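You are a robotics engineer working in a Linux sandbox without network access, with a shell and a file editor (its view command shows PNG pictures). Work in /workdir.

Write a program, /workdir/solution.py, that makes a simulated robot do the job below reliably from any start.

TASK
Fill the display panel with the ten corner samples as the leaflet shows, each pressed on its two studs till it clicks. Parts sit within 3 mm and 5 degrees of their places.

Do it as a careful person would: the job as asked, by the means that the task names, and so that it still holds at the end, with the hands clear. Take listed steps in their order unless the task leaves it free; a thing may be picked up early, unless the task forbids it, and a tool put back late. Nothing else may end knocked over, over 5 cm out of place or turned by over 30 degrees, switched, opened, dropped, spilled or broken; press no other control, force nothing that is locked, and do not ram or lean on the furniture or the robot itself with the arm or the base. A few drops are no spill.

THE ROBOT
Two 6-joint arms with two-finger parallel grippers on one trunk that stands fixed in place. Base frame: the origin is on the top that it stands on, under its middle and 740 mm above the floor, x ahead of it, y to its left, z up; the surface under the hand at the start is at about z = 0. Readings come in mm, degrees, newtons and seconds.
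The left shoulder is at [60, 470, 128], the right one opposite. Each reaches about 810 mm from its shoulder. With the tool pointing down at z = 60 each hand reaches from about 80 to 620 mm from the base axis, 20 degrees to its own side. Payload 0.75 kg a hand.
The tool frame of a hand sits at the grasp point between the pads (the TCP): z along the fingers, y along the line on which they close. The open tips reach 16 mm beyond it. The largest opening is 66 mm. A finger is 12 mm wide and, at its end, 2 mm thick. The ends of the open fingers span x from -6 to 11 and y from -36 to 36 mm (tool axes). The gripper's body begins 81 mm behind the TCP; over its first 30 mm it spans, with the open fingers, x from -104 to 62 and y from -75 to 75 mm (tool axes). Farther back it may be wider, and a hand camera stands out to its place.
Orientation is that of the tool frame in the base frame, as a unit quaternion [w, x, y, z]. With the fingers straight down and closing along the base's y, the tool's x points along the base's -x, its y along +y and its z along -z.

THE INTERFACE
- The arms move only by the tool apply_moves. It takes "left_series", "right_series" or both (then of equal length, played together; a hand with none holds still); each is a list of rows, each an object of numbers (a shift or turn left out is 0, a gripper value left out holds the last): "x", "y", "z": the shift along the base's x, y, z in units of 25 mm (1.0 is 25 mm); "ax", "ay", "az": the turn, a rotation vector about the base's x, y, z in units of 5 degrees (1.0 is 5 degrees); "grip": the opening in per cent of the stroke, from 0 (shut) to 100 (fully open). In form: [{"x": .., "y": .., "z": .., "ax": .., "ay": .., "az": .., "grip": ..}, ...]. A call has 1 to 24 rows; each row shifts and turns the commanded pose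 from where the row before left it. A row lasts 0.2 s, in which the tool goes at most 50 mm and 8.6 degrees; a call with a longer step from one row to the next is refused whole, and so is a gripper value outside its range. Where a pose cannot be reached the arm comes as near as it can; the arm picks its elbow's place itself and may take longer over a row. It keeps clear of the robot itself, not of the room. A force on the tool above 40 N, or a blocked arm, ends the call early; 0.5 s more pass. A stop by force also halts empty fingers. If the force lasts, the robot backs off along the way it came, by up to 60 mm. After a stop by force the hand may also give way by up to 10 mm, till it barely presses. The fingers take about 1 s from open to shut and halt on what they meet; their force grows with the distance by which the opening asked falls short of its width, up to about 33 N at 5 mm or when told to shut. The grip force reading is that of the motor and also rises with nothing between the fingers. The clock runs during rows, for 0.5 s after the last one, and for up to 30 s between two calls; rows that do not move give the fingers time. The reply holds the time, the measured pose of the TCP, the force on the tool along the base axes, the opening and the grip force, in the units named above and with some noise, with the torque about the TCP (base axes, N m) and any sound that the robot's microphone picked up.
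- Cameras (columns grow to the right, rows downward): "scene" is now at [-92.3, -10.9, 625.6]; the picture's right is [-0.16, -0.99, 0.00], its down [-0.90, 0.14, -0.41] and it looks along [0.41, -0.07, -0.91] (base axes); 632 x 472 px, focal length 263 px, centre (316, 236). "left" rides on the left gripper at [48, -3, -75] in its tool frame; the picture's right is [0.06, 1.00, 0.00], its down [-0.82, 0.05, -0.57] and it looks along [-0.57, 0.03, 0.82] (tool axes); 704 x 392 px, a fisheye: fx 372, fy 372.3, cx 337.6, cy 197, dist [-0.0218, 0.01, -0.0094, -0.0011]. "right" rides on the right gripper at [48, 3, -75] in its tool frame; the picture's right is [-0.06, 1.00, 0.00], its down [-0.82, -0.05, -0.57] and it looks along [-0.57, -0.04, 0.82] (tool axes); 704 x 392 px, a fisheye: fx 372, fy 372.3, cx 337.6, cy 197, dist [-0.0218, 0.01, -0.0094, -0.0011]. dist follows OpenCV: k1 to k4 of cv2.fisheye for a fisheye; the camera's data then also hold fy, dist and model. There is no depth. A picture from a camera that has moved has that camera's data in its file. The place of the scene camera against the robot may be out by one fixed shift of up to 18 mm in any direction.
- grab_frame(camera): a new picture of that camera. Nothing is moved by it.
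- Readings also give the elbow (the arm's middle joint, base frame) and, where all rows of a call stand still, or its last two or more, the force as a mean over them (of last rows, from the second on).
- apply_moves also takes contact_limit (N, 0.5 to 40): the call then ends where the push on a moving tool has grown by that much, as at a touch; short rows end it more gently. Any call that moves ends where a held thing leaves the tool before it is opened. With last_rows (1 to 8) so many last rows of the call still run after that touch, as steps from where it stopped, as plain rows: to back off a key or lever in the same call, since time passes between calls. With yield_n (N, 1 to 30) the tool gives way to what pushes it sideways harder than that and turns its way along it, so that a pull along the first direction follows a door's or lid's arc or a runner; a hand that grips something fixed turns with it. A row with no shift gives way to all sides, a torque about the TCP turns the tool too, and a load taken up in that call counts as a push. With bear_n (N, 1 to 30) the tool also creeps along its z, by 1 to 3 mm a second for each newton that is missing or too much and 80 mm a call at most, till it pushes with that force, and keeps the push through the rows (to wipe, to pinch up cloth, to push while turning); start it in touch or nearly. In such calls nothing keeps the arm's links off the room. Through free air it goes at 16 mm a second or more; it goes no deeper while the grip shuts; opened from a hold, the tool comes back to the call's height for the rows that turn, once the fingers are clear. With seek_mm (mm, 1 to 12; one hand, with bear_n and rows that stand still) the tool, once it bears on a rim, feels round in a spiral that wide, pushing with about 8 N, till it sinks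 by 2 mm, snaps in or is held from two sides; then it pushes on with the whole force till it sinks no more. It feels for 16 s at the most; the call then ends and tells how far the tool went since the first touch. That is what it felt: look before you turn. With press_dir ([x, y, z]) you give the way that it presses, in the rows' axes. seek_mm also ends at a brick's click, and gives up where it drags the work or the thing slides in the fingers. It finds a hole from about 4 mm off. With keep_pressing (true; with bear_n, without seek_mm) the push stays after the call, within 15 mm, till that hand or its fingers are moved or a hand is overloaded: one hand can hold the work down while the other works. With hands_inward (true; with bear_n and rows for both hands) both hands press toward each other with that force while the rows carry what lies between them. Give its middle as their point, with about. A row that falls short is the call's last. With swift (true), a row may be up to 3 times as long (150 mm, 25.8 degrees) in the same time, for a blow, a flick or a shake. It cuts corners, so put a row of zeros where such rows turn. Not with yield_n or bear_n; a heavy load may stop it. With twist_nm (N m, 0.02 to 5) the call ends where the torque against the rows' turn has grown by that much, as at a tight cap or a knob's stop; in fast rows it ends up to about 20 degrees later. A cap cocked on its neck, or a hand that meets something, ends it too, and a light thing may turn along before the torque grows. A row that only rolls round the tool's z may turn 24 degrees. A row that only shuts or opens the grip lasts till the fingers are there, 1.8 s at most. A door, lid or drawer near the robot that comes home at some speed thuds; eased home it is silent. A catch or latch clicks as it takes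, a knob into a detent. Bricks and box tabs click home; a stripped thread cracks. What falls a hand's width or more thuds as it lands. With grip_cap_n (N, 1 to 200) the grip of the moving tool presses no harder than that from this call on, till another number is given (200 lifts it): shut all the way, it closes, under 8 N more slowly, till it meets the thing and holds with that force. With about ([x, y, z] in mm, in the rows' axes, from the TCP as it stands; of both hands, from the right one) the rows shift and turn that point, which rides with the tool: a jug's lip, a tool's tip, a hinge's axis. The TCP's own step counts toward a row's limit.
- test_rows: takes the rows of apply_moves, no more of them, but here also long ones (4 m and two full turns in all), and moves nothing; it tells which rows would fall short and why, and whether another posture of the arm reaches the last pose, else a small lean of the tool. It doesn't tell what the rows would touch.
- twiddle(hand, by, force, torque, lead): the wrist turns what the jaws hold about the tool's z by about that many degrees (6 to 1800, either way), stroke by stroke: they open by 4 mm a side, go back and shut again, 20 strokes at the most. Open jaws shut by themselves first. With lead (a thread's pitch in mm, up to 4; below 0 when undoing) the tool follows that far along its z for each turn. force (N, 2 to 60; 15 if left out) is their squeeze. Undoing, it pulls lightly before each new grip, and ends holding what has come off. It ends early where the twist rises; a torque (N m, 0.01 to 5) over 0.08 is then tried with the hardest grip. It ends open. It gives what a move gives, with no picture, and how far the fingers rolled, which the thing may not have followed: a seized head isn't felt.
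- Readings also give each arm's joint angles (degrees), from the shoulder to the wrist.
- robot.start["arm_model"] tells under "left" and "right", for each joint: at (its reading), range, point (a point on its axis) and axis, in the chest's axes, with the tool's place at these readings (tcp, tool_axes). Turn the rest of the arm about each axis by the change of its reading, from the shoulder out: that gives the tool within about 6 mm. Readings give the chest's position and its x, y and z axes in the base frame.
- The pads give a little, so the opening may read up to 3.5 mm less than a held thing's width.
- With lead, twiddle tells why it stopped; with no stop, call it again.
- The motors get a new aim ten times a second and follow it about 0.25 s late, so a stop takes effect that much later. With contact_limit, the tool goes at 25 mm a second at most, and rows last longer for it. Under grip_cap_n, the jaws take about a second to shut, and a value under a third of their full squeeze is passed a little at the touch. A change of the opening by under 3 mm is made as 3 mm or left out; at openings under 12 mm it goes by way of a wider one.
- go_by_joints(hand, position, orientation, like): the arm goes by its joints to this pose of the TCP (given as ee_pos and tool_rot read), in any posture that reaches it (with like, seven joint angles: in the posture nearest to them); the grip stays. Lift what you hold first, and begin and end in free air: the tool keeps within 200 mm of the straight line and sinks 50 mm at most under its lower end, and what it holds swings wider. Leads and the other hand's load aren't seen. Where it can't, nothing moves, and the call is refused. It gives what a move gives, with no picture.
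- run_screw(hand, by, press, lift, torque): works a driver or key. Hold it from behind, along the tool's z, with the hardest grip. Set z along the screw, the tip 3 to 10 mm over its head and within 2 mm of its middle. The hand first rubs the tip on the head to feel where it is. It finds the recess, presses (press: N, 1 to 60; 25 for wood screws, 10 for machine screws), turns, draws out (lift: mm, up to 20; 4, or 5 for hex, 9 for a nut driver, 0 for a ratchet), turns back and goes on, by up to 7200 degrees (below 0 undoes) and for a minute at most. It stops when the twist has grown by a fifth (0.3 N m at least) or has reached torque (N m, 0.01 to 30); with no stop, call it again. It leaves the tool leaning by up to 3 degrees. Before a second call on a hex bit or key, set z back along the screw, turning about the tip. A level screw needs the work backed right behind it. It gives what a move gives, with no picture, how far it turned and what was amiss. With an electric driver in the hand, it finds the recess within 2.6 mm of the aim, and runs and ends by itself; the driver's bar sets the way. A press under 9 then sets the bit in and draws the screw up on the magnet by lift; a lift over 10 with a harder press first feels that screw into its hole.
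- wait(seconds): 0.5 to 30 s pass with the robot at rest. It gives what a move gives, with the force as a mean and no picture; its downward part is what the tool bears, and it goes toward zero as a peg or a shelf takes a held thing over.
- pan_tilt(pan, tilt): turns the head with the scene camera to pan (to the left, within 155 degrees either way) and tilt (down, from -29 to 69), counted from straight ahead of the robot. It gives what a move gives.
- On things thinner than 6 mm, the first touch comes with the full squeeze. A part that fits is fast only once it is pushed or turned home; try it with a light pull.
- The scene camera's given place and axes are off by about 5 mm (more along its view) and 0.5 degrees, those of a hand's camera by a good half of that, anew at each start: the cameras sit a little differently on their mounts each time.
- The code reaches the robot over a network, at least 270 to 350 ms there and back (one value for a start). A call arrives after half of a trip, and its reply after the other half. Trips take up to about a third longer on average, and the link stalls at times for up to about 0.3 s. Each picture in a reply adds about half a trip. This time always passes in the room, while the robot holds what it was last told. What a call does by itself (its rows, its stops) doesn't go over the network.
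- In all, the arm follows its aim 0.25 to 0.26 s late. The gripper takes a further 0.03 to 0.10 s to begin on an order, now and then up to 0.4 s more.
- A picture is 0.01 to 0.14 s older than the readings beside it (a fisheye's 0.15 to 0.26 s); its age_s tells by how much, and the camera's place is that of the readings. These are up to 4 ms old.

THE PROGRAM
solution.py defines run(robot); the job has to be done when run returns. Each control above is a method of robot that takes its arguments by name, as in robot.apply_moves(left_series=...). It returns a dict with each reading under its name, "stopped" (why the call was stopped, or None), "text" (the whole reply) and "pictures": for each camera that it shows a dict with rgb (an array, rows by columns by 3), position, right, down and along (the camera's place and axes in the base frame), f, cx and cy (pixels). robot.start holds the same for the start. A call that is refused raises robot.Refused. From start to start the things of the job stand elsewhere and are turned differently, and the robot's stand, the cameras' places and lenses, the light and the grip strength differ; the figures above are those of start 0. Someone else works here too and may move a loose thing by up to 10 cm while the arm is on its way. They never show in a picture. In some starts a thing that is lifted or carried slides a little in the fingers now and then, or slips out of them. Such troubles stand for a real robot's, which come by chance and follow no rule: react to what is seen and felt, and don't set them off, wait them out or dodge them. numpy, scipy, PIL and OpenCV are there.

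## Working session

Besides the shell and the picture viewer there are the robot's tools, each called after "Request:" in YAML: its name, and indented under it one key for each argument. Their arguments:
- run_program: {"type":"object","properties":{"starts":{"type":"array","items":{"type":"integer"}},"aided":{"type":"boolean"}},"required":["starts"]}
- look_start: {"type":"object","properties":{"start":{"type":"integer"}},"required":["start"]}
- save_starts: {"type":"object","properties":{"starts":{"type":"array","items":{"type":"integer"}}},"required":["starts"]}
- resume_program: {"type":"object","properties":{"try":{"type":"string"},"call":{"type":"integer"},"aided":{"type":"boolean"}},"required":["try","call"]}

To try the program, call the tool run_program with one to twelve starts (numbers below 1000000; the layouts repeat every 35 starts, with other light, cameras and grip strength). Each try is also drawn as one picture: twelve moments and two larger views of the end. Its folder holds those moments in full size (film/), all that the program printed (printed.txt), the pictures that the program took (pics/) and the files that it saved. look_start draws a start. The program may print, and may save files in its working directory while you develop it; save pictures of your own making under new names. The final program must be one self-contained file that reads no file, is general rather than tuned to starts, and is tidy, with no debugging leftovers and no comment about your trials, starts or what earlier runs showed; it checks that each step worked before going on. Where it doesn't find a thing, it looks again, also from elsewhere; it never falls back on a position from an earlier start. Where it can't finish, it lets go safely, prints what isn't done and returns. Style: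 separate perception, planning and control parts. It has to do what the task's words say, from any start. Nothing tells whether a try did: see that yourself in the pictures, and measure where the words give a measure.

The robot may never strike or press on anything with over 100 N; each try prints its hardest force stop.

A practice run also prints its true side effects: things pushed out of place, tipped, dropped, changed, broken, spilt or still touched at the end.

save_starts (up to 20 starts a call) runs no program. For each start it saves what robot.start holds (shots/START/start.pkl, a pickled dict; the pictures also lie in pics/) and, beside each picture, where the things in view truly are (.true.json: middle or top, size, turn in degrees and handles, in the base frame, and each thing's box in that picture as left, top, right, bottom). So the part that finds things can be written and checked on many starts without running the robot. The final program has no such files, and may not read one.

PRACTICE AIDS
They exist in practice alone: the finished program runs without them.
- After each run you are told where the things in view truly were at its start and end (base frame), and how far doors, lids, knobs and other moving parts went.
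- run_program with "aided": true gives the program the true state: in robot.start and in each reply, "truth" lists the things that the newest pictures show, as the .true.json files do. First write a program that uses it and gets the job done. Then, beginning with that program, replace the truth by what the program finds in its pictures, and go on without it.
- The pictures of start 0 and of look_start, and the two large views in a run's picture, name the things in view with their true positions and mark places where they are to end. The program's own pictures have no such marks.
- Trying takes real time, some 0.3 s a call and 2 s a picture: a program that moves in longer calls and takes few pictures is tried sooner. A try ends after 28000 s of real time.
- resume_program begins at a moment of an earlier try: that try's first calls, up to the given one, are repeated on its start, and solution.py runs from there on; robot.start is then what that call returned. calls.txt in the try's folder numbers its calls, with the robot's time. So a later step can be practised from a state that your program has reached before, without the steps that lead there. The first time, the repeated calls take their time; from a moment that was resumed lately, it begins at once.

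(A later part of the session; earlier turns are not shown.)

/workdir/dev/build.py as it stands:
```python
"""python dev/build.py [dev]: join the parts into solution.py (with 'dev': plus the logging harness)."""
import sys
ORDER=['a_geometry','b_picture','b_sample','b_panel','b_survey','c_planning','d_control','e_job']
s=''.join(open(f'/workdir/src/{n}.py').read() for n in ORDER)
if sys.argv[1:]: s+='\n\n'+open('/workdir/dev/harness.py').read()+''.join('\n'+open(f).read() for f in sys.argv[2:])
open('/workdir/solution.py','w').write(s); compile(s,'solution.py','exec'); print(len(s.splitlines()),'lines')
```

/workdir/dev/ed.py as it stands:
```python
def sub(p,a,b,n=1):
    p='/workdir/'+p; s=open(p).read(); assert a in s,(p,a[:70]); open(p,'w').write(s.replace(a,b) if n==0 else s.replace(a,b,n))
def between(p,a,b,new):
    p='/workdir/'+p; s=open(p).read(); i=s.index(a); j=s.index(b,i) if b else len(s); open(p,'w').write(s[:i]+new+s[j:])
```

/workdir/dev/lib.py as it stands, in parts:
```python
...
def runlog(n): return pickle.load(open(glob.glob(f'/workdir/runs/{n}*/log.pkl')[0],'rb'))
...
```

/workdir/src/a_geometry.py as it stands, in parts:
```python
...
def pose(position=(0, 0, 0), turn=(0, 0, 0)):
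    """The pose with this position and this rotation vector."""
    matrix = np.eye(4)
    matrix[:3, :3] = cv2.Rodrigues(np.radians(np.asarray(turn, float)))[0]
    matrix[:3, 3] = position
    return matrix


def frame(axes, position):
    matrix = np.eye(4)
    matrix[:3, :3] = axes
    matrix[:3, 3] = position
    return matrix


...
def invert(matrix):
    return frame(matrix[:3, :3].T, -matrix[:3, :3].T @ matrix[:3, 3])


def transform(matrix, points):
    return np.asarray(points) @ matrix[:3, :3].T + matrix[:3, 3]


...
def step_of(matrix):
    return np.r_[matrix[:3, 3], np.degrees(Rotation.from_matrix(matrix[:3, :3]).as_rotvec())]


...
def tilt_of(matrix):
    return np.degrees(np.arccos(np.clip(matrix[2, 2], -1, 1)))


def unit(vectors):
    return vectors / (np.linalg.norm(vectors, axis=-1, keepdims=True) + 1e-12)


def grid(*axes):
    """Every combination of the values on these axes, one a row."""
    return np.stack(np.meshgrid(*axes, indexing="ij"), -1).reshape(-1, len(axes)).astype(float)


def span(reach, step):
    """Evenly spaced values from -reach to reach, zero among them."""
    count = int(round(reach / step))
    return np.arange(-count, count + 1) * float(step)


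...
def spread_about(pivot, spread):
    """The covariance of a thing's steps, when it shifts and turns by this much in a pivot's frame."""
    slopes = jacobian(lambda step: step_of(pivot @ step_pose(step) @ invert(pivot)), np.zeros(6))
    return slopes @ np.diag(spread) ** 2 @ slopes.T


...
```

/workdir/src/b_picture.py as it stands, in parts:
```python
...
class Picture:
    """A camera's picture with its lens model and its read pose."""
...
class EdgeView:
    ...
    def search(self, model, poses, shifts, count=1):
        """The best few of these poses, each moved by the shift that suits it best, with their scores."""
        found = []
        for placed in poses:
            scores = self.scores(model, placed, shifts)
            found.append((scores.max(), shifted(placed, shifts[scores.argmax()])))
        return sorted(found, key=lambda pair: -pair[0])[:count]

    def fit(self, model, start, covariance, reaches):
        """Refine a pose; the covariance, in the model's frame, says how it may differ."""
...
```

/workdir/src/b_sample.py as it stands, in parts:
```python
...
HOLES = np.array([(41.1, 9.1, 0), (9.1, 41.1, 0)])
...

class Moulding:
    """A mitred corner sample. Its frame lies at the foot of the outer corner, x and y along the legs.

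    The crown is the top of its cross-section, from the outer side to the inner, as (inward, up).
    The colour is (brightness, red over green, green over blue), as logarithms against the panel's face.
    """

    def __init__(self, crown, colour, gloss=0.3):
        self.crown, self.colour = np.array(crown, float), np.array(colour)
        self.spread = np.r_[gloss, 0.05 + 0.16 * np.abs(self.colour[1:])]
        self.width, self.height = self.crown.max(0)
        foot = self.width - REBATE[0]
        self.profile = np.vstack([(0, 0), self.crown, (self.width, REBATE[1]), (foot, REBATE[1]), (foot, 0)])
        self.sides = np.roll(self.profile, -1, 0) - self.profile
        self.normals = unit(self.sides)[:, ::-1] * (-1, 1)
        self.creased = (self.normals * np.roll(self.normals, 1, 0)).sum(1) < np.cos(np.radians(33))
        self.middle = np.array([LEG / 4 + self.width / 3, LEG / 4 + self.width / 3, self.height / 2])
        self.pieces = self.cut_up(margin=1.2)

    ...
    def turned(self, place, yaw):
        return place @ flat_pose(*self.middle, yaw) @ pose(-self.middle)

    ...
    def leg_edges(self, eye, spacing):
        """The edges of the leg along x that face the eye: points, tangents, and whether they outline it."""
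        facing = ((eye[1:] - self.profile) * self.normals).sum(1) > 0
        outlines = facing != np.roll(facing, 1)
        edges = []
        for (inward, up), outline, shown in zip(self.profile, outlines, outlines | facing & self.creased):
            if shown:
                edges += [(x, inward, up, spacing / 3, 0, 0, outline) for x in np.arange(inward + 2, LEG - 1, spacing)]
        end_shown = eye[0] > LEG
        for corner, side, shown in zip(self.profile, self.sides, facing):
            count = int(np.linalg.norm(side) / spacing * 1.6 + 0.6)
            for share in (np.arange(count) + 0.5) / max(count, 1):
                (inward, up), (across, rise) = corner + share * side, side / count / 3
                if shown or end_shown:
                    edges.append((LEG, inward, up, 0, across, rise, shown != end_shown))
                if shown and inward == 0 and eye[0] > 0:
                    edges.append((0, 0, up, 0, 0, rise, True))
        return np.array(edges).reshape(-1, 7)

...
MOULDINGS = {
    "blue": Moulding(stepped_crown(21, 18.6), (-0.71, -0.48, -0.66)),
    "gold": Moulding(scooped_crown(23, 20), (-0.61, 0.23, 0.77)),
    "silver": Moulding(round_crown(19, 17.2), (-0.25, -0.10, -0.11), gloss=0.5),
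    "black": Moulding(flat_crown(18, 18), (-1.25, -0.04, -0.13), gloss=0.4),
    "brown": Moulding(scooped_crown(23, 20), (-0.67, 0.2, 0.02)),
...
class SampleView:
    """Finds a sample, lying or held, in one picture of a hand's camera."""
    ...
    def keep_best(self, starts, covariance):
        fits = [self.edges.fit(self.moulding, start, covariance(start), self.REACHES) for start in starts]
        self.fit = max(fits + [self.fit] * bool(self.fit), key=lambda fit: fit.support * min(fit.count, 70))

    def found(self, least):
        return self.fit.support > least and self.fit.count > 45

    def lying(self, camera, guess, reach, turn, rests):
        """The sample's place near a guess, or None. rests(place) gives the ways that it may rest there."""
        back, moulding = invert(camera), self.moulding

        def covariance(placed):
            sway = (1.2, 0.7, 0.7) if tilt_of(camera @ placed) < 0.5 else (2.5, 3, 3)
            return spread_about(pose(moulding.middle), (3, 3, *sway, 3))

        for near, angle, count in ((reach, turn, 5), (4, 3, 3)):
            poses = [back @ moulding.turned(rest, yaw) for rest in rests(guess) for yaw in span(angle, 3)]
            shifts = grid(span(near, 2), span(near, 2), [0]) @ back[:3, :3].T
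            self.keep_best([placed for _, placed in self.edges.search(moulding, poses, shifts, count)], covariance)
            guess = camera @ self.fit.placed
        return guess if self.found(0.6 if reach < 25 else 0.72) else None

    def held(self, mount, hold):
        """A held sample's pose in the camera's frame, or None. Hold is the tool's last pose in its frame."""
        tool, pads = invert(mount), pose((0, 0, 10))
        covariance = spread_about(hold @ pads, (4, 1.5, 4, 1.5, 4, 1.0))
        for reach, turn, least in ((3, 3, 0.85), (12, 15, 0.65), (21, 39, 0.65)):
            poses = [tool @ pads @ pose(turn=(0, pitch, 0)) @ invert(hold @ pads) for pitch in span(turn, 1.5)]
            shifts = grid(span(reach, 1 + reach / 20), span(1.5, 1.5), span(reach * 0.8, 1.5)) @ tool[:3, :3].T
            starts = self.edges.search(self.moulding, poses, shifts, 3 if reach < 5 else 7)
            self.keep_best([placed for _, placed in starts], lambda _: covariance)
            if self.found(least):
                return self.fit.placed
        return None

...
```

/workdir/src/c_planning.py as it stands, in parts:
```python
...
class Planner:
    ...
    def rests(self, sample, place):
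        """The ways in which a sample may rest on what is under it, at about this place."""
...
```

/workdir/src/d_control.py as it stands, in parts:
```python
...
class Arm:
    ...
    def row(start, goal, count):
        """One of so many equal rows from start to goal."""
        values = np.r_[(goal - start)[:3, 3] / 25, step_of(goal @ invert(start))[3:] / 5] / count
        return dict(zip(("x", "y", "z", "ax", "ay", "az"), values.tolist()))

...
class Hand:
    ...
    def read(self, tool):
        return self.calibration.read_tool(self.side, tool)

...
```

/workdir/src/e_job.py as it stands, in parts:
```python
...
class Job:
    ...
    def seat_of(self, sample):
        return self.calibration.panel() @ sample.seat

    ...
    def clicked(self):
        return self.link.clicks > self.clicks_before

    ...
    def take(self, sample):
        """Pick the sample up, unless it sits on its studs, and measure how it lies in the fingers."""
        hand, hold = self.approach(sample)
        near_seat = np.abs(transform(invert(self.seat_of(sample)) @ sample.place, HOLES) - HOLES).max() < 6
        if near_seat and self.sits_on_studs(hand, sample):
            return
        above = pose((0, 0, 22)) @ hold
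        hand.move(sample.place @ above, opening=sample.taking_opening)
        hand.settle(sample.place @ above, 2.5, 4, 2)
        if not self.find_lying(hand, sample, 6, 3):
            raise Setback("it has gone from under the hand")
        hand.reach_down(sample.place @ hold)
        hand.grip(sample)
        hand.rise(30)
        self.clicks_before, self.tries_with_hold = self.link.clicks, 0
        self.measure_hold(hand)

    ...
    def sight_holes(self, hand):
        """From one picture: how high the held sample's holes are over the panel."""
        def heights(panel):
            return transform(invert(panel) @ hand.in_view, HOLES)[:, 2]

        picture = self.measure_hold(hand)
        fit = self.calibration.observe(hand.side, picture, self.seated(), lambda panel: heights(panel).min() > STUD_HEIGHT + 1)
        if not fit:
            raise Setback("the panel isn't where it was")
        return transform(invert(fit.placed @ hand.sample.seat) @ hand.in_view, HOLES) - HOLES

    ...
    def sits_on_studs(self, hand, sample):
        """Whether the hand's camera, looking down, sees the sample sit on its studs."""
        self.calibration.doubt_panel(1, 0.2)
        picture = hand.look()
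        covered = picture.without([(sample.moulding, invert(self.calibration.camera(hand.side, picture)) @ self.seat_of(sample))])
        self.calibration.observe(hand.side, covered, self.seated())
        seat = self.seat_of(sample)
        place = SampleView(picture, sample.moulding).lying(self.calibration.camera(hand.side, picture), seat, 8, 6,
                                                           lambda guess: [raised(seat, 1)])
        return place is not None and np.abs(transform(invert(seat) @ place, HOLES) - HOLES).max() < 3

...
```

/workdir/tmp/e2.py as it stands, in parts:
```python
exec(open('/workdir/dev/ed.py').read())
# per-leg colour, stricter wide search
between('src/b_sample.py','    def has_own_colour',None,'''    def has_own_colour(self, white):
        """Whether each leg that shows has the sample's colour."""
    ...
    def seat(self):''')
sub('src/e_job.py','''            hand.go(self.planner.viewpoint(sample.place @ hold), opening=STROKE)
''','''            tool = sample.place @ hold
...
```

```bash
cd /workdir && cat > tmp/e3.py <<'E'
exec(open('/workdir/dev/ed.py').read())
sub('src/b_sample.py','''        outlines = facing != np.roll(facing, 1)
        edges = []
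        for (inward, up), outline, shown in zip(self.profile, outlines, outlines | facing & self.creased):
''','''        outlines = facing != np.roll(facing, 1)
        across = self.profile @ unit(eye[1:] - self.profile.mean(0))[::-1] * 1
        edges = []
        for (inward, up), outline, shown in zip(self.profile, outlines, outlines | facing & self.creased & apart):
''')
sub('src/b_sample.py','''        across = self.profile @ unit(eye[1:] - self.profile.mean(0))[::-1] * 1
''','''        sights = unit(self.profile - eye[1:])
        apart = np.linalg.norm(sights[:, None] - sights[outlines], axis=2).min(1, initial=1) > self.RESOLVED
''')
sub('src/b_sample.py','''    def __init__(self, crown, colour, gloss=0.3):''','''    # A crease that shows within this angle (in radians) of an outline merges with it.
    RESOLVED = 0.012

    def __init__(self, crown, colour, gloss=0.3):''')
E
python tmp/e3.py; cat > tmp/sup.py <<'E'
exec(open('/workdir/dev/lib.py').read())
out=[]
for run in sys.argv[2:]:
    L=runlog(run)
    for i,(n,k,r) in enumerate(L):
        if k.get('kind') in('lying','held'):
            side=list(r['pictures'])[0]
            p=Picture(r['pictures'][side]); p.clear=k['clear'].astype(np.float32); m=MOULDINGS[k['name']]; v=SampleView(p,m); row=[]
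            cov=spread_about(pose(m.middle),(3,3,1.2,.7,.7,3)) if k['kind']=='lying' else spread_about(k['hold']@pose((0,0,10)),(4,1.5,4,1.5,4,1))
            for res in(0,.009,.012,.016):
                Moulding.RESOLVED=res; v.fit=None; v.keep_best([k['placed']],lambda _:cov); row.append((v.fit.support,v.fit.count,*step_of(pose(-m.middle)@invert(k['placed'])@v.fit.placed@pose(m.middle))))
            out.append((run,i,k['name'],k['kind'],np.array(row)))
pickle.dump(out,open(f'/workdir/tmp/sup_{sys.argv[1]}.pkl','wb'))
E
(OMP_NUM_THREADS=1 timeout 560 python tmp/sup.py a 023_start{1,2,4,5} & OMP_NUM_THREADS=1 timeout 560 python tmp/sup.py b 023_start{6,7,10} 022_start15; wait); python - <<'E'
import pickle,glob,numpy as np
np.set_printoptions(precision=2,suppress=True,linewidth=200)
o=sum((pickle.load(open(f,'rb')) for f in glob.glob('/workdir/tmp/sup_*.pkl')),[])
o=[x for x in o if not(x[0]=='023_start7' and x[1]>218) and not (x[0]=='023_start6' and x[1] in(83,85))]
for kind in('lying','held'):
  for n in sorted({x[2] for x in o}):
    a=np.array([x[4] for x in o if x[2]==n and x[3]==kind]); print(kind,n,len(a),'min',a[:,:,0].min(0),'med',np.median(a[:,:,0],0),'count',a[:,:,1].min(0),'shift',np.abs(a[:,2,2:]-a[:,0,2:]).max(0))
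E
```

```text
lying black 24 min [0.7  0.79 0.79 0.77] med [0.82 0.88 0.88 0.87] count [148. 104. 104. 104.] shift [0.42 0.12 0.34 0.09 0.32 0.13]
lying blue 29 min [0.78 0.78 0.78 0.78] med [0.92 0.92 0.92 0.92] count [183. 180. 180. 180.] shift [0.01 0.02 0.06 0.15 0.08 0.05]
lying brown 24 min [0.85 0.88 0.87 0.88] med [0.98 0.98 0.98 0.97] count [188. 175. 175. 149.] shift [0.02 0.02 0.07 0.11 0.11 0.02]
lying gold 24 min [0.75 0.77 0.77 0.79] med [0.93 0.93 0.93 0.94] count [175. 169. 169. 146.] shift [0.05 0.02 0.18 0.18 0.11 0.05]
lying green 21 min [0.91 0.89 0.87 0.87] med [0.98 0.98 0.99 0.99] count [278. 253. 207. 189.] shift [0.06 0.03 0.08 0.1  0.19 0.03]
lying orange 21 min [0.81 0.81 0.81 0.81] med [0.97 0.97 0.97 0.97] count [112. 112. 112. 112.] shift [0. 0. 0. 0. 0. 0.]
lying pink 27 min [0.52 0.58 0.59 0.66] med [0.75 0.87 0.9  0.89] count [124.  97.  97.  97.] shift [0.97 0.13 0.8  0.77 0.97 1.  ]
lying red 25 min [0.87 0.87 0.87 0.87] med [0.99 0.99 0.99 0.99] count [104. 104. 104. 104.] shift [0. 0. 0. 0. 0. 0.]
lying silver 24 min [0.83 0.83 0.83 0.83] med [0.94 0.94 0.94 0.94] count [96. 96. 96. 96.] shift [0. 0. 0. 0. 0. 0.]
lying white 21 min [0.74 0.74 0.74 0.74] med [0.87 0.87 0.87 0.87] count [188. 188. 188. 188.] shift [0. 0. 0. 0. 0. 0.]
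held black 33 min [0.75 0.8  0.8  0.88] med [0.81 0.86 0.94 0.96] count [101. 101. 101.  84.] shift [0.02 0.02 0.08 0.09 0.16 0.03]
held blue 40 min [0.71 0.71 0.71 0.71] med [0.88 0.88 0.88 0.88] count [140. 140. 140. 140.] shift [0.03 0.01 0.06 0.15 0.1  0.03]
held brown 34 min [0.88 0.86 0.86 0.86] med [0.97 0.97 0.97 0.97] count [164. 155. 155. 155.] shift [0.34 0.01 0.5  0.68 0.12 0.06]
held gold 32 min [0.94 0.94 0.94 0.94] med [0.97 0.97 0.97 0.97] count [164. 164. 164. 164.] shift [0. 0. 0. 0. 0. 0.]
held green 31 min [0.96 0.96 0.96 0.95] med [0.99 0.99 0.99 0.99] count [256. 256. 256. 242.] shift [0. 0. 0. 0. 0. 0.]
held orange 34 min [0.87 0.87 0.87 0.87] med [0.96 0.96 0.96 0.96] count [114. 114. 114. 114.] shift [0. 0. 0. 0. 0. 0.]
held pink 32 min [0.79 0.79 0.79 0.88] med [0.9  0.9  0.92 0.97] count [102. 102.  95.  83.] shift [0.05 0.06 0.23 0.41 0.38 0.04]
held red 35 min [0.89 0.89 0.89 0.89] med [1. 1. 1. 1.] count [121. 121. 121. 121.] shift [0. 0. 0. 0. 0. 0.]
held silver 45 min [0.77 0.77 0.77 0.77] med [0.95 0.95 0.95 0.95] count [82. 82. 82. 82.] shift [0. 0. 0. 0. 0. 0.]
held white 30 min [0.85 0.85 0.85 0.85] med [0.92 0.92 0.92 0.92] count [254. 254. 254. 254.] shift [0. 0. 0. 0. 0. 0.]
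```

```bash
cd /workdir && cat > tmp/e4.py <<'E'
exec(open('/workdir/dev/ed.py').read())
sub('src/b_sample.py','RESOLVED = 0.012','RESOLVED = 0.016')
between('src/b_sample.py','''        """The sample's place near a guess''','    def held(','''        """The sample's place near a guess, or None; the farther from the guess, the better it has to fit.

        rests(place) gives the ways in which it may rest at a place.
        """
        back, moulding, place = invert(camera), self.moulding, guess

        def covariance(placed):
            sway = (1.2, 0.7, 0.7) if tilt_of(camera @ placed) < 0.5 else (2.5, 3, 3)
            return spread_about(pose(moulding.middle), (3, 3, *sway, 3))

        for near, angle, count in ((reach, turn, 5), (4, 3, 3)):
            poses = [back @ moulding.turned(rest, yaw) for rest in rests(place) for yaw in span(angle, 3)]
            shifts = grid(span(near, 2), span(near, 2), [0]) @ back[:3, :3].T
            self.keep_best([placed for _, placed in self.edges.search(moulding, poses, shifts, count)], covariance)
            place = camera @ self.fit.placed
        return place if self.found(np.interp(apart(place, guess), (10, 25), (0.5, 0.72))) else None

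''')
sub('src/b_sample.py','''        apart = np.linalg.norm(sights[:, None]''','''        distinct = np.linalg.norm(sights[:, None]''')
sub('src/b_sample.py','facing & self.creased & apart)','facing & self.creased & distinct)')
sub('src/b_sample.py','''class Moulding:''','''def hole_offsets(place, reference):
    """Where a sample's holes lie from where they would at a reference place, in that place's frame."""
    return transform(invert(reference) @ place, HOLES) - HOLES


def apart(place, reference):
    return np.abs(hole_offsets(place, reference)).max()


class Moulding:''')
sub('src/e_job.py','''        near_seat = np.abs(transform(invert(self.seat_of(sample)) @ sample.place, HOLES) - HOLES).max() < 6
        if near_seat and self.sits_on_studs(hand, sample):''','''        if apart(sample.place, self.seat_of(sample)) < 6 and (self.clicked() or self.sits_on_studs(hand, sample)):''')
sub('src/e_job.py','''        return transform(invert(fit.placed @ hand.sample.seat) @ hand.in_view, HOLES) - HOLES''','''        return hole_offsets(hand.in_view, fit.placed @ hand.sample.seat)''')
sub('src/e_job.py','''np.abs(transform(invert(seat) @ place, HOLES) - HOLES).max() < 3''','''apart(place, seat) < (6 if self.clicked() else 3.8)''')
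E
python tmp/e4.py && python dev/build.py dev; rm -f runs/0{05,06,07,08,09,10,11,12,13}_*/log.pkl
```

```text
1947 lines
```

Request:
run_program:
  starts: [7,11,13,14,16,17,18,19,20,21,23,24]
  aided: true

```text
start 7: the program ran to its end; ended at 588 s after 317 calls; force stops 0; side effects: none; picture: runs/024_start7/film.png
truly, at the start (base frame, mm): gold corner sample middle [476.0, 374.0, 19.0], turned -1.0 degrees; black corner sample middle [464.0, 210.0, 18.0], turned -89.0 degrees; red corner sample middle [358.0, -240.0, 18.0], turned -77.0 degrees; white corner sample middle [358.0, 210.0, 18.0], turned -91.0 degrees; green corner sample middle [180.0, -244.0, 17.0], turned -161.0 degrees; blue corner sample middle [226.0, -423.0, 19.0], turned -175.0 degrees; silver corner sample middle [501.0, -421.0, 18.0], turned 21.0 degrees; brown corner sample middle [187.0, 207.0, 18.0], turned -129.0 degrees; pink corner sample middle [289.0, 346.0, 18.0], turned -75.0 degrees; orange corner sample middle [463.0, -240.0, 18.0], turned -76.0 degrees; display panel middle [357.0, -15.0, 20.0], turned -90.0 degrees; sample job board middle [357.0, -15.0, 5.0], turned -90.0 degrees; leaflet middle [647.0, -1.0, 133.0], turned -90.0 degrees
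truly, at the end (base frame, mm): gold corner sample middle [449.0, 49.0, 35.0], turned -90.0 degrees; black corner sample middle [401.0, 49.0, 34.0], turned -90.0 degrees; red corner sample middle [350.0, 49.0, 34.0], turned -90.0 degrees; white corner sample middle [299.0, 49.0, 34.0], turned -90.0 degrees; green corner sample middle [250.0, 49.0, 34.0], turned -90.0 degrees; blue corner sample middle [450.0, -79.0, 35.0], turned -90.0 degrees; silver corner sample middle [400.0, -79.0, 34.0], turned -90.0 degrees; brown corner sample middle [349.0, -79.0, 35.0], turned -90.0 degrees; pink corner sample middle [301.0, -79.0, 34.0], turned -90.0 degrees; orange corner sample middle [250.0, -79.0, 34.0], turned -90.0 degrees; yellow shirt middle [424.0, 509.0, 36.0], its own corners (two of the hem, then the upper outer ends) [[319.0, 494.0, 6.0], [408.0, 469.0, 6.0], [493.0, 448.0, 12.0], [353.0, 565.0, 5.0]], the middle of its top edge [525.0, 559.0, 12.0], 21% lying open; shirt tray middle [422.0, 505.0, 45.0], turned -90.0 degrees; display panel middle [357.0, -15.0, 20.0], turned -90.0 degrees
All ten samples have clicked onto the panel.

start 11: the program ran to its end; ended at 526 s after 301 calls; force stops 0; side effects: none; picture: runs/024_start11/film.png
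truly, at the start (base frame, mm): gold corner sample middle [465.0, 344.0, 19.0], turned -58.0 degrees; black corner sample middle [464.0, 210.0, 18.0], turned -89.0 degrees; red corner sample middle [358.0, -240.0, 18.0], turned -77.0 degrees; white corner sample middle [358.0, 210.0, 18.0], turned -91.0 degrees; green corner sample middle [93.0, -178.0, 9.0], turned 4.0 degrees; blue corner sample middle [239.0, -355.0, 19.0], turned 178.0 degrees; silver corner sample middle [476.0, -398.0, 18.0], turned -6.0 degrees; brown corner sample middle [81.0, 149.0, 10.0], turned -86.0 degrees; pink corner sample middle [210.0, 376.0, 18.0], turned 168.0 degrees; orange corner sample middle [368.0, -396.0, 18.0], turned 93.0 degrees; display panel middle [357.0, -15.0, 20.0], turned -90.0 degrees; sample job board middle [357.0, -15.0, 5.0], turned -90.0 degrees; leaflet middle [646.0, 78.0, 133.0], turned -91.0 degrees
truly, at the end (base frame, mm): gold corner sample middle [448.0, 49.0, 35.0], turned -90.0 degrees; black corner sample middle [400.0, 49.0, 34.0], turned -90.0 degrees; red corner sample middle [349.0, 49.0, 34.0], turned -91.0 degrees; white corner sample middle [299.0, 49.0, 34.0], turned -90.0 degrees; green corner sample middle [249.0, 50.0, 34.0], turned -90.0 degrees; blue corner sample middle [448.0, -79.0, 35.0], turned -90.0 degrees; silver corner sample middle [399.0, -79.0, 34.0], turned -90.0 degrees; brown corner sample middle [348.0, -79.0, 35.0], turned -90.0 degrees; pink corner sample middle [300.0, -79.0, 34.0], turned -90.0 degrees; orange corner sample middle [248.0, -78.0, 34.0], turned -90.0 degrees; yellow shirt middle [424.0, 509.0, 36.0], its own corners (two of the hem, then the upper outer ends) [[319.0, 494.0, 6.0], [407.0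, 469.0, 6.0], [493.0, 448.0, 12.0], [353.0, 565.0, 5.0]], the middle of its top edge [525.0, 559.0, 12.0], 21% lying open; shirt tray middle [422.0, 505.0, 45.0], turned -90.0 degrees; display panel middle [356.0, -15.0, 20.0], turned -90.0 degrees; sample job board middle [357.0, -15.0, 5.0], turned -90.0 degrees
All ten samples have clicked onto the panel.

start 13: the program ran to its end; ended at 525 s after 303 calls; force stops 0; side effects: none; picture: runs/024_start13/film.png
truly, at the start (base frame, mm): gold corner sample middle [519.0, 340.0, 19.0], turned -98.0 degrees; black corner sample middle [464.0, 210.0, 18.0], turned -89.0 degrees; red corner sample middle [358.0, -240.0, 18.0], turned -77.0 degrees; white corner sample middle [358.0, 210.0, 18.0], turned -91.0 degrees; green corner sample middle [253.0, -240.0, 18.0], turned -92.0 degrees; blue corner sample middle [251.0, -383.0, 19.0], turned 104.0 degrees; silver corner sample middle [426.0, -410.0, 18.0], turned 98.0 degrees; brown corner sample middle [155.0, 219.0, 14.0], turned 120.0 degrees; pink corner sample middle [289.0, 346.0, 18.0], turned -75.0 degrees; orange corner sample middle [463.0, -240.0, 18.0], turned -76.0 degrees; display panel middle [357.0, -15.0, 20.0], turned -90.0 degrees; sample job board middle [357.0, -15.0, 5.0], turned -90.0 degrees; leaflet middle [638.0, -12.0, 133.0], turned -90.0 degrees
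truly, at the end (base frame, mm): gold corner sample middle [449.0, 49.0, 35.0], turned -90.0 degrees; black corner sample middle [401.0, 49.0, 34.0], turned -90.0 degrees; red corner sample middle [350.0, 49.0, 34.0], turned -90.0 degrees; white corner sample middle [299.0, 49.0, 34.0], turned -90.0 degrees; green corner sample middle [250.0, 49.0, 34.0], turned -90.0 degrees; blue corner sample middle [450.0, -79.0, 35.0], turned -90.0 degrees; silver corner sample middle [401.0, -79.0, 34.0], turned -90.0 degrees; brown corner sample middle [349.0, -79.0, 35.0], turned -90.0 degrees; pink corner sample middle [301.0, -79.0, 34.0], turned -90.0 degrees; orange corner sample middle [250.0, -79.0, 34.0], turned -90.0 degrees; yellow shirt middle [424.0, 509.0, 36.0], its own corners (two of the hem, then the upper outer ends) [[319.0, 494.0, 6.0], [408.0, 469.0, 6.0], [493.0, 448.0, 12.0], [353.0, 565.0, 5.0]], the middle of its top edge [525.0, 559.0, 12.0], 21% lying open; shirt tray middle [422.0, 505.0, 45.0], turned -90.0 degrees; display panel middle [357.0, -15.0, 20.0], turned -90.0 degrees; sample job board middle [357.0, -15.0, 5.0], turned -90.0 degrees
The black sample: it isn't where it was seen.
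All ten samples have clicked onto the panel.

start 14: the program ran to its end; ended at 648 s after 340 calls; force stops 0; side effects: none; picture: runs/024_start14/film.png
truly, at the start (base frame, mm): gold corner sample middle [423.0, 365.0, 19.0], turned 2.0 degrees; black corner sample middle [464.0, 210.0, 18.0], turned -89.0 degrees; red corner sample middle [358.0, -240.0, 18.0], turned -77.0 degrees; white corner sample middle [358.0, 210.0, 18.0], turned -91.0 degrees; green corner sample middle [254.0, -240.0, 18.0], turned -92.0 degrees; blue corner sample middle [308.0, -430.0, 19.0], turned 95.0 degrees; silver corner sample middle [482.0, -406.0, 18.0], turned 3.0 degrees; brown corner sample middle [252.0, 210.0, 19.0], turned -94.0 degrees; pink corner sample middle [205.0, 403.0, 18.0], turned -21.0 degrees; orange corner sample middle [463.0, -240.0, 18.0], turned -76.0 degrees; display panel middle [357.0, -15.0, 20.0], turned -90.0 degrees; sample job board middle [357.0, -15.0, 5.0], turned -90.0 degrees; leaflet middle [647.0, -1.0, 133.0], turned -90.0 degrees; yellow shirt middle [424.0, 509.0, 36.0], its own corners (two of the hem, then the upper outer ends) [[319.0, 494.0, 6.0], [407.0, 469.0, 6.0], [493.0, 448.0, 12.0], [353.0, 565.0, 5.0]], the middle of its top edge [525.0, 559.0, 12.0], 21% lying open; shirt tray middle [422.0, 505.0, 45.0], turned -90.0 degrees
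truly, at the end (base frame, mm): gold corner sample middle [449.0, 50.0, 35.0], turned -90.0 degrees; black corner sample middle [400.0, 50.0, 34.0], turned -90.0 degrees; red corner sample middle [350.0, 50.0, 34.0], turned -91.0 degrees; white corner sample middle [299.0, 50.0, 34.0], turned -90.0 degrees; green corner sample middle [250.0, 50.0, 34.0], turned -90.0 degrees; blue corner sample middle [450.0, -78.0, 35.0], turned -90.0 degrees; silver corner sample middle [400.0, -78.0, 34.0], turned -90.0 degrees; brown corner sample middle [349.0, -78.0, 35.0], turned -91.0 degrees; pink corner sample middle [301.0, -78.0, 34.0], turned -89.0 degrees; orange corner sample middle [250.0, -78.0, 34.0], turned -90.0 degrees; yellow shirt middle [424.0, 509.0, 36.0], its own corners (two of the hem, then the upper outer ends) [[319.0, 494.0, 6.0], [407.0, 469.0, 6.0], [493.0, 448.0, 12.0], [353.0, 565.0, 5.0]], the middle of its top edge [525.0, 559.0, 12.0], 21% lying open; shirt tray middle [422.0, 505.0, 45.0], turned -90.0 degrees; display panel middle [356.0, -14.0, 20.0], turned -90.0 degrees; sample job board middle [357.0, -15.0, 5.0], turned -90.0 degrees
The green sample: the right hand was stopped: stopped in row 6 (right hand): the held thing left the tool; the commanded pose is now the measured one.
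All ten samples have clicked onto the panel.

start 16: the program ran to its end; ended at 530 s after 299 calls; force stops 0; side effects: none; picture: runs/024_start16/film.png
truly, at the start (base frame, mm): gold corner sample middle [382.0, 355.0, 19.0], turned -177.0 degrees; black corner sample middle [464.0, 210.0, 18.0], turned -89.0 degrees; red corner sample middle [358.0, -240.0, 18.0], turned -77.0 degrees; white corner sample middle [358.0, 210.0, 18.0], turned -91.0 degrees; green corner sample middle [162.0, -243.0, 13.0], turned 118.0 degrees; blue corner sample middle [222.0, -410.0, 19.0], turned -31.0 degrees; silver corner sample middle [485.0, -406.0, 18.0], turned -63.0 degrees; brown corner sample middle [234.0, 199.0, 19.0], turned -47.0 degrees; pink corner sample middle [189.0, 355.0, 17.0], turned 16.0 degrees; orange corner sample middle [472.0, -265.0, 18.0], turned 80.0 degrees; display panel middle [357.0, -15.0, 20.0], turned -90.0 degrees; sample job board middle [357.0, -15.0, 5.0], turned -90.0 degrees; leaflet middle [647.0, -1.0, 133.0], turned -90.0 degrees; yellow shirt middle [424.0, 509.0, 36.0], its own corners (two of the hem, then the upper outer ends) [[319.0, 494.0, 6.0], [407.0, 469.0, 6.0], [493.0, 448.0, 12.0], [353.0, 565.0, 5.0]], the middle of its top edge [525.0, 559.0, 12.0], 21% lying open
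truly, at the end (base frame, mm): gold corner sample middle [449.0, 50.0, 35.0], turned -90.0 degrees; black corner sample middle [401.0, 50.0, 34.0], turned -90.0 degrees; red corner sample middle [350.0, 50.0, 34.0], turned -90.0 degrees; white corner sample middle [299.0, 50.0, 34.0], turned -90.0 degrees; green corner sample middle [250.0, 50.0, 34.0], turned -90.0 degrees; blue corner sample middle [450.0, -78.0, 35.0], turned -90.0 degrees; silver corner sample middle [401.0, -78.0, 34.0], turned -90.0 degrees; brown corner sample middle [349.0, -78.0, 35.0], turned -90.0 degrees; pink corner sample middle [301.0, -78.0, 34.0], turned -90.0 degrees; orange corner sample middle [250.0, -78.0, 34.0], turned -90.0 degrees; yellow shirt middle [424.0, 509.0, 36.0], its own corners (two of the hem, then the upper outer ends) [[319.0, 494.0, 6.0], [407.0, 469.0, 6.0], [493.0, 448.0, 12.0], [353.0, 565.0, 5.0]], the middle of its top edge [525.0, 559.0, 12.0], 21% lying open; shirt tray middle [422.0, 505.0, 45.0], turned -90.0 degrees; display panel middle [357.0, -14.0, 20.0], turned -90.0 degrees
All ten samples have clicked onto the panel.

start 17: the program ran to its end; ended at 547 s after 301 calls; force stops 0; side effects: none; picture: runs/024_start17/film.png
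truly, at the start (base frame, mm): gold corner sample middle [507.0, 332.0, 19.0], turned 169.0 degrees; black corner sample middle [464.0, 210.0, 18.0], turned -89.0 degrees; red corner sample middle [358.0, -240.0, 18.0], turned -77.0 degrees; white corner sample middle [349.0, 268.0, 18.0], turned 89.0 degrees; green corner sample middle [245.0, -216.0, 18.0], turned 89.0 degrees; blue corner sample middle [252.0, -438.0, 19.0], turned -165.0 degrees; silver corner sample middle [482.0, -446.0, 17.0], turned -105.0 degrees; brown corner sample middle [225.0, 207.0, 19.0], turned 48.0 degrees; pink corner sample middle [212.0, 349.0, 18.0], turned -109.0 degrees; orange corner sample middle [463.0, -240.0, 18.0], turned -76.0 degrees; display panel middle [357.0, -15.0, 20.0], turned -90.0 degrees; sample job board middle [357.0, -15.0, 5.0], turned -90.0 degrees; leaflet middle [647.0, -23.0, 133.0], turned -90.0 degrees
truly, at the end (base frame, mm): gold corner sample middle [448.0, 49.0, 35.0], turned -90.0 degrees; black corner sample middle [399.0, 48.0, 34.0], turned -90.0 degrees; red corner sample middle [349.0, 48.0, 34.0], turned -90.0 degrees; white corner sample middle [298.0, 48.0, 34.0], turned -90.0 degrees; green corner sample middle [249.0, 48.0, 34.0], turned -90.0 degrees; blue corner sample middle [449.0, -79.0, 35.0], turned -90.0 degrees; silver corner sample middle [400.0, -80.0, 34.0], turned -90.0 degrees; brown corner sample middle [348.0, -80.0, 35.0], turned -90.0 degrees; pink corner sample middle [300.0, -80.0, 34.0], turned -90.0 degrees; orange corner sample middle [249.0, -80.0, 35.0], turned -90.0 degrees; yellow shirt middle [424.0, 509.0, 36.0], its own corners (two of the hem, then the upper outer ends) [[319.0, 494.0, 6.0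], [407.0, 469.0, 6.0], [493.0, 448.0, 12.0], [353.0, 565.0, 5.0]], the middle of its top edge [525.0, 559.0, 12.0], 21% lying open; shirt tray middle [422.0, 505.0, 45.0], turned -90.0 degrees; display panel middle [355.0, -16.0, 20.0], turned -90.0 degrees; sample job board middle [357.0, -15.0, 5.0], turned -90.0 degrees
All ten samples have clicked onto the panel.

start 18: the program ran to its end; ended at 608 s after 320 calls; force stops 0; side effects: none; picture: runs/024_start18/film.png
truly, at the start (base frame, mm): gold corner sample middle [446.0, 338.0, 19.0], turned -147.0 degrees; black corner sample middle [464.0, 210.0, 18.0], turned -89.0 degrees; red corner sample middle [358.0, -240.0, 18.0], turned -77.0 degrees; white corner sample middle [358.0, 210.0, 18.0], turned -91.0 degrees; green corner sample middle [254.0, -240.0, 18.0], turned -92.0 degrees; blue corner sample middle [235.0, -447.0, 18.0], turned -78.0 degrees; silver corner sample middle [458.0, -408.0, 18.0], turned -130.0 degrees; brown corner sample middle [252.0, 210.0, 19.0], turned -94.0 degrees; pink corner sample middle [239.0, 349.0, 18.0], turned -59.0 degrees; orange corner sample middle [463.0, -240.0, 18.0], turned -76.0 degrees; display panel middle [357.0, -15.0, 20.0], turned -90.0 degrees; sample job board middle [357.0, -15.0, 5.0], turned -90.0 degrees; leaflet middle [639.0, 6.0, 133.0], turned -90.0 degrees
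truly, at the end (base frame, mm): gold corner sample middle [449.0, 49.0, 35.0], turned -90.0 degrees; black corner sample middle [401.0, 49.0, 34.0], turned -90.0 degrees; red corner sample middle [350.0, 49.0, 34.0], turned -90.0 degrees; white corner sample middle [300.0, 49.0, 34.0], turned -89.0 degrees; green corner sample middle [250.0, 49.0, 34.0], turned -90.0 degrees; blue corner sample middle [450.0, -79.0, 35.0], turned -90.0 degrees; silver corner sample middle [401.0, -79.0, 34.0], turned -90.0 degrees; brown corner sample middle [350.0, -79.0, 35.0], turned -90.0 degrees; pink corner sample middle [301.0, -79.0, 34.0], turned -90.0 degrees; orange corner sample middle [250.0, -79.0, 34.0], turned -89.0 degrees; yellow shirt middle [424.0, 509.0, 36.0], its own corners (two of the hem, then the upper outer ends) [[319.0, 494.0, 6.0], [407.0, 469.0, 6.0], [493.0, 448.0, 12.0], [353.0, 565.0, 5.0]], the middle of its top edge [525.0, 559.0, 12.0], 21% lying open; shirt tray middle [422.0, 505.0, 45.0], turned -90.0 degrees; display panel middle [357.0, -15.0, 20.0], turned -90.0 degrees; sample job board middle [357.0, -15.0, 5.0], turned -90.0 degrees
All ten samples have clicked onto the panel.

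start 19: the program ran to its end; ended at 588 s after 332 calls; force stops 0; side effects: none; picture: runs/024_start19/film.png
truly, at the start (base frame, mm): gold corner sample middle [429.0, 330.0, 19.0], turned -158.0 degrees; black corner sample middle [464.0, 210.0, 18.0], turned -89.0 degrees; red corner sample middle [358.0, -240.0, 18.0], turned -77.0 degrees; white corner sample middle [358.0, 210.0, 18.0], turned -91.0 degrees; green corner sample middle [207.0, -237.0, 18.0], turned -19.0 degrees; blue corner sample middle [219.0, -438.0, 19.0], turned -68.0 degrees; silver corner sample middle [445.0, -410.0, 18.0], turned -27.0 degrees; brown corner sample middle [80.0, 137.0, 10.0], turned -146.0 degrees; pink corner sample middle [247.0, 324.0, 18.0], turned -91.0 degrees; orange corner sample middle [506.0, -289.0, 18.0], turned -174.0 degrees; display panel middle [357.0, -15.0, 20.0], turned -90.0 degrees; sample job board middle [357.0, -15.0, 5.0], turned -90.0 degrees; leaflet middle [641.0, -13.0, 133.0], turned -90.0 degrees
truly, at the end (base frame, mm): gold corner sample middle [449.0, 50.0, 35.0], turned -90.0 degrees; black corner sample middle [401.0, 50.0, 34.0], turned -90.0 degrees; red corner sample middle [350.0, 50.0, 34.0], turned -90.0 degrees; white corner sample middle [299.0, 50.0, 34.0], turned -90.0 degrees; green corner sample middle [250.0, 50.0, 34.0], turned -90.0 degrees; blue corner sample middle [450.0, -78.0, 35.0], turned -90.0 degrees; silver corner sample middle [400.0, -78.0, 34.0], turned -90.0 degrees; brown corner sample middle [349.0, -78.0, 35.0], turned -90.0 degrees; pink corner sample middle [301.0, -78.0, 34.0], turned -90.0 degrees; orange corner sample middle [250.0, -78.0, 34.0], turned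 -90.0 degrees; yellow shirt middle [424.0, 509.0, 36.0], its own corners (two of the hem, then the upper outer ends) [[319.0, 494.0, 6.0], [407.0, 469.0, 6.0], [493.0, 448.0, 12.0], [353.0, 565.0, 5.0]], the middle of its top edge [525.0, 559.0, 12.0], 21% lying open; shirt tray middle [422.0, 505.0, 45.0], turned -90.0 degrees; display panel middle [357.0, -14.0, 20.0], turned -90.0 degrees
The gold sample: it isn't where it was seen.
All ten samples have clicked onto the panel.

start 20: the program ran to its end; ended at 541 s after 298 calls; force stops 0; side effects: none; picture: runs/024_start20/film.png
truly, at the start (base frame, mm): gold corner sample middle [461.0, 355.0, 19.0], turned 22.0 degrees; black corner sample middle [464.0, 210.0, 18.0], turned -89.0 degrees; red corner sample middle [358.0, -240.0, 18.0], turned -77.0 degrees; white corner sample middle [358.0, 210.0, 18.0], turned -91.0 degrees; green corner sample middle [254.0, -240.0, 18.0], turned -92.0 degrees; blue corner sample middle [226.0, -379.0, 19.0], turned -7.0 degrees; silver corner sample middle [399.0, -431.0, 18.0], turned 117.0 degrees; brown corner sample middle [221.0, 192.0, 19.0], turned -81.0 degrees; pink corner sample middle [216.0, 315.0, 18.0], turned 171.0 degrees; orange corner sample middle [463.0, -240.0, 18.0], turned -76.0 degrees; display panel middle [357.0, -15.0, 20.0], turned -90.0 degrees; sample job board middle [357.0, -15.0, 5.0], turned -90.0 degrees; leaflet middle [647.0, -12.0, 133.0], turned -90.0 degrees
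truly, at the end (base frame, mm): gold corner sample middle [450.0, 52.0, 35.0], turned -90.0 degrees; black corner sample middle [402.0, 52.0, 34.0], turned -91.0 degrees; red corner sample middle [351.0, 53.0, 34.0], turned -91.0 degrees; white corner sample middle [301.0, 53.0, 34.0], turned -91.0 degrees; green corner sample middle [251.0, 54.0, 34.0], turned -91.0 degrees; blue corner sample middle [450.0, -76.0, 35.0], turned -90.0 degrees; silver corner sample middle [400.0, -76.0, 34.0], turned -91.0 degrees; brown corner sample middle [349.0, -75.0, 35.0], turned -92.0 degrees; pink corner sample middle [301.0, -75.0, 34.0], turned -90.0 degrees; orange corner sample middle [250.0, -74.0, 34.0], turned -90.0 degrees; yellow shirt middle [424.0, 509.0, 36.0], its own corners (two of the hem, then the upper outer ends) [[319.0, 494.0, 6.0], [407.0, 469.0, 6.0], [493.0, 448.0, 12.0], [353.0, 565.0, 5.0]], the middle of its top edge [525.0, 559.0, 12.0], 21% lying open; shirt tray middle [422.0, 505.0, 45.0], turned -90.0 degrees; display panel middle [357.0, -11.0, 20.0], turned -90.0 degrees; sample job board middle [357.0, -14.0, 5.0], turned -90.0 degrees
All ten samples have clicked onto the panel.

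start 21: the program ran to its end; ended at 561 s after 305 calls; force stops 0; side effects: none; picture: runs/024_start21/film.png
truly, at the start (base frame, mm): gold corner sample middle [417.0, 345.0, 19.0], turned -78.0 degrees; black corner sample middle [464.0, 210.0, 18.0], turned -89.0 degrees; red corner sample middle [358.0, -240.0, 18.0], turned -77.0 degrees; white corner sample middle [358.0, 210.0, 18.0], turned -91.0 degrees; green corner sample middle [254.0, -240.0, 18.0], turned -92.0 degrees; blue corner sample middle [228.0, -373.0, 19.0], turned 54.0 degrees; silver corner sample middle [419.0, -374.0, 18.0], turned -74.0 degrees; brown corner sample middle [185.0, 207.0, 18.0], turned 5.0 degrees; pink corner sample middle [236.0, 380.0, 18.0], turned 69.0 degrees; orange corner sample middle [538.0, -314.0, 14.0], turned -59.0 degrees; display panel middle [357.0, -15.0, 20.0], turned -90.0 degrees; sample job board middle [357.0, -15.0, 5.0], turned -90.0 degrees; leaflet middle [638.0, 20.0, 133.0], turned -91.0 degrees; yellow shirt middle [424.0, 509.0, 36.0], its own corners (two of the hem, then the upper outer ends) [[319.0, 494.0, 6.0], [407.0, 469.0, 6.0], [493.0, 448.0, 12.0], [353.0, 565.0, 5.0]], the middle of its top edge [525.0, 559.0, 12.0], 21% lying open; shirt tray middle [422.0, 505.0, 45.0], turned -90.0 degrees
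truly, at the end (base frame, mm): gold corner sample middle [448.0, 50.0, 35.0], turned -90.0 degrees; black corner sample middle [400.0, 49.0, 34.0], turned -90.0 degrees; red corner sample middle [349.0, 49.0, 34.0], turned -90.0 degrees; white corner sample middle [298.0, 49.0, 34.0], turned -90.0 degrees; green corner sample middle [249.0, 49.0, 34.0], turned -89.0 degrees; blue corner sample middle [449.0, -78.0, 35.0], turned -89.0 degrees; silver corner sample middle [400.0, -79.0, 34.0], turned -90.0 degrees; brown corner sample middle [349.0, -79.0, 35.0], turned -90.0 degrees; pink corner sample middle [301.0, -79.0, 34.0], turned -90.0 degrees; orange corner sample middle [249.0, -80.0, 34.0], turned -89.0 degrees; yellow shirt middle [424.0, 509.0, 36.0], its own corners (two of the hem, then the upper outer ends) [[319.0, 494.0, 6.0], [407.0, 469.0, 6.0], [493.0, 448.0, 12.0], [353.0, 565.0, 5.0]], the middle of its top edge [525.0, 559.0, 12.0], 21% lying open; shirt tray middle [422.0, 505.0, 45.0], turned -90.0 degrees; display panel middle [356.0, -15.0, 20.0], turned -90.0 degrees; sample job board middle [357.0, -15.0, 5.0], turned -90.0 degrees
The blue sample: the right hand was stopped: stopped in row 1 (right hand): the held thing left the tool; the commanded pose is now the measured one.
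All ten samples have clicked onto the panel.

start 23: the program ran to its end; ended at 599 s after 342 calls; force stops 0; side effects: none; picture: runs/024_start23/film.png
truly, at the start (base frame, mm): gold corner sample middle [510.0, 337.0, 19.0], turned 16.0 degrees; black corner sample middle [464.0, 210.0, 18.0], turned -89.0 degrees; red corner sample middle [358.0, -240.0, 18.0], turned -77.0 degrees; white corner sample middle [358.0, 210.0, 18.0], turned -91.0 degrees; green corner sample middle [207.0, -223.0, 18.0], turned 89.0 degrees; blue corner sample middle [284.0, -433.0, 19.0], turned -41.0 degrees; silver corner sample middle [480.0, -366.0, 18.0], turned -24.0 degrees; brown corner sample middle [66.0, 137.0, 10.0], turned 74.0 degrees; pink corner sample middle [249.0, 346.0, 18.0], turned -92.0 degrees; orange corner sample middle [463.0, -240.0, 18.0], turned -76.0 degrees; display panel middle [357.0, -15.0, 20.0], turned -90.0 degrees; sample job board middle [357.0, -15.0, 5.0], turned -90.0 degrees; leaflet middle [651.0, 38.0, 133.0], turned -90.0 degrees
truly, at the end (base frame, mm): gold corner sample middle [447.0, 50.0, 35.0], turned -90.0 degrees; black corner sample middle [399.0, 50.0, 34.0], turned -90.0 degrees; red corner sample middle [348.0, 50.0, 34.0], turned -90.0 degrees; white corner sample middle [298.0, 49.0, 34.0], turned -90.0 degrees; green corner sample middle [248.0, 49.0, 34.0], turned -90.0 degrees; blue corner sample middle [449.0, -78.0, 35.0], turned -90.0 degrees; silver corner sample middle [399.0, -78.0, 34.0], turned -90.0 degrees; brown corner sample middle [348.0, -78.0, 35.0], turned -89.0 degrees; pink corner sample middle [300.0, -79.0, 34.0], turned -89.0 degrees; orange corner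 sample middle [249.0, -79.0, 34.0], turned -89.0 degrees; yellow shirt middle [424.0, 509.0, 36.0], its own corners (two of the hem, then the upper outer ends) [[319.0, 494.0, 6.0], [407.0, 469.0, 6.0], [493.0, 448.0, 12.0], [353.0, 565.0, 5.0]], the middle of its top edge [525.0, 559.0, 12.0], 21% lying open; shirt tray middle [422.0, 505.0, 45.0], turned -90.0 degrees; display panel middle [355.0, -14.0, 20.0], turned -90.0 degrees
All ten samples have clicked onto the panel.

start 24: the program ran to its end; ended at 574 s after 307 calls; force stops 0; side effects: none; picture: runs/024_start24/film.png
truly, at the start (base frame, mm): gold corner sample middle [386.0, 343.0, 19.0], turned -66.0 degrees; black corner sample middle [468.0, 187.0, 18.0], turned 3.0 degrees; red corner sample middle [358.0, -240.0, 18.0], turned -77.0 degrees; white corner sample middle [358.0, 210.0, 18.0], turned -91.0 degrees; green corner sample middle [115.0, -228.0, 9.0], turned -176.0 degrees; blue corner sample middle [264.0, -457.0, 16.0], turned -178.0 degrees; silver corner sample middle [464.0, -394.0, 18.0], turned 130.0 degrees; brown corner sample middle [191.0, 215.0, 19.0], turned -168.0 degrees; pink corner sample middle [218.0, 341.0, 18.0], turned -179.0 degrees; orange corner sample middle [463.0, -240.0, 18.0], turned -76.0 degrees; display panel middle [357.0, -15.0, 20.0], turned -90.0 degrees; sample job board middle [357.0, -15.0, 5.0], turned -90.0 degrees; leaflet middle [647.0, -1.0, 133.0], turned -90.0 degrees; yellow shirt middle [424.0, 509.0, 36.0], its own corners (two of the hem, then the upper outer ends) [[319.0, 494.0, 6.0], [408.0, 469.0, 6.0], [493.0, 448.0, 12.0], [353.0, 565.0, 5.0]], the middle of its top edge [525.0, 559.0, 12.0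], 21% lying open; shirt tray middle [422.0, 505.0, 45.0], turned -90.0 degrees
truly, at the end (base frame, mm): gold corner sample middle [449.0, 48.0, 35.0], turned -90.0 degrees; black corner sample middle [401.0, 48.0, 34.0], turned -91.0 degrees; red corner sample middle [350.0, 48.0, 34.0], turned -90.0 degrees; white corner sample middle [299.0, 48.0, 34.0], turned -90.0 degrees; green corner sample middle [250.0, 49.0, 34.0], turned -90.0 degrees; blue corner sample middle [449.0, -80.0, 35.0], turned -90.0 degrees; silver corner sample middle [399.0, -80.0, 34.0], turned -90.0 degrees; brown corner sample middle [348.0, -80.0, 35.0], turned -91.0 degrees; pink corner sample middle [300.0, -80.0, 34.0], turned -90.0 degrees; orange corner sample middle [249.0, -79.0, 34.0], turned -90.0 degrees; yellow shirt middle [424.0, 509.0, 36.0], its own corners (two of the hem, then the upper outer ends) [[319.0, 494.0, 6.0], [408.0, 469.0, 6.0], [493.0, 448.0, 12.0], [353.0, 565.0, 5.0]], the middle of its top edge [525.0, 559.0, 12.0], 21% lying open; shirt tray middle [422.0, 505.0, 45.0], turned -90.0 degrees; display panel middle [356.0, -16.0, 20.0], turned -90.0 degrees; sample job board middle [357.0, -15.0, 5.0], turned -90.0 degrees
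All ten samples have clicked onto the panel.
```

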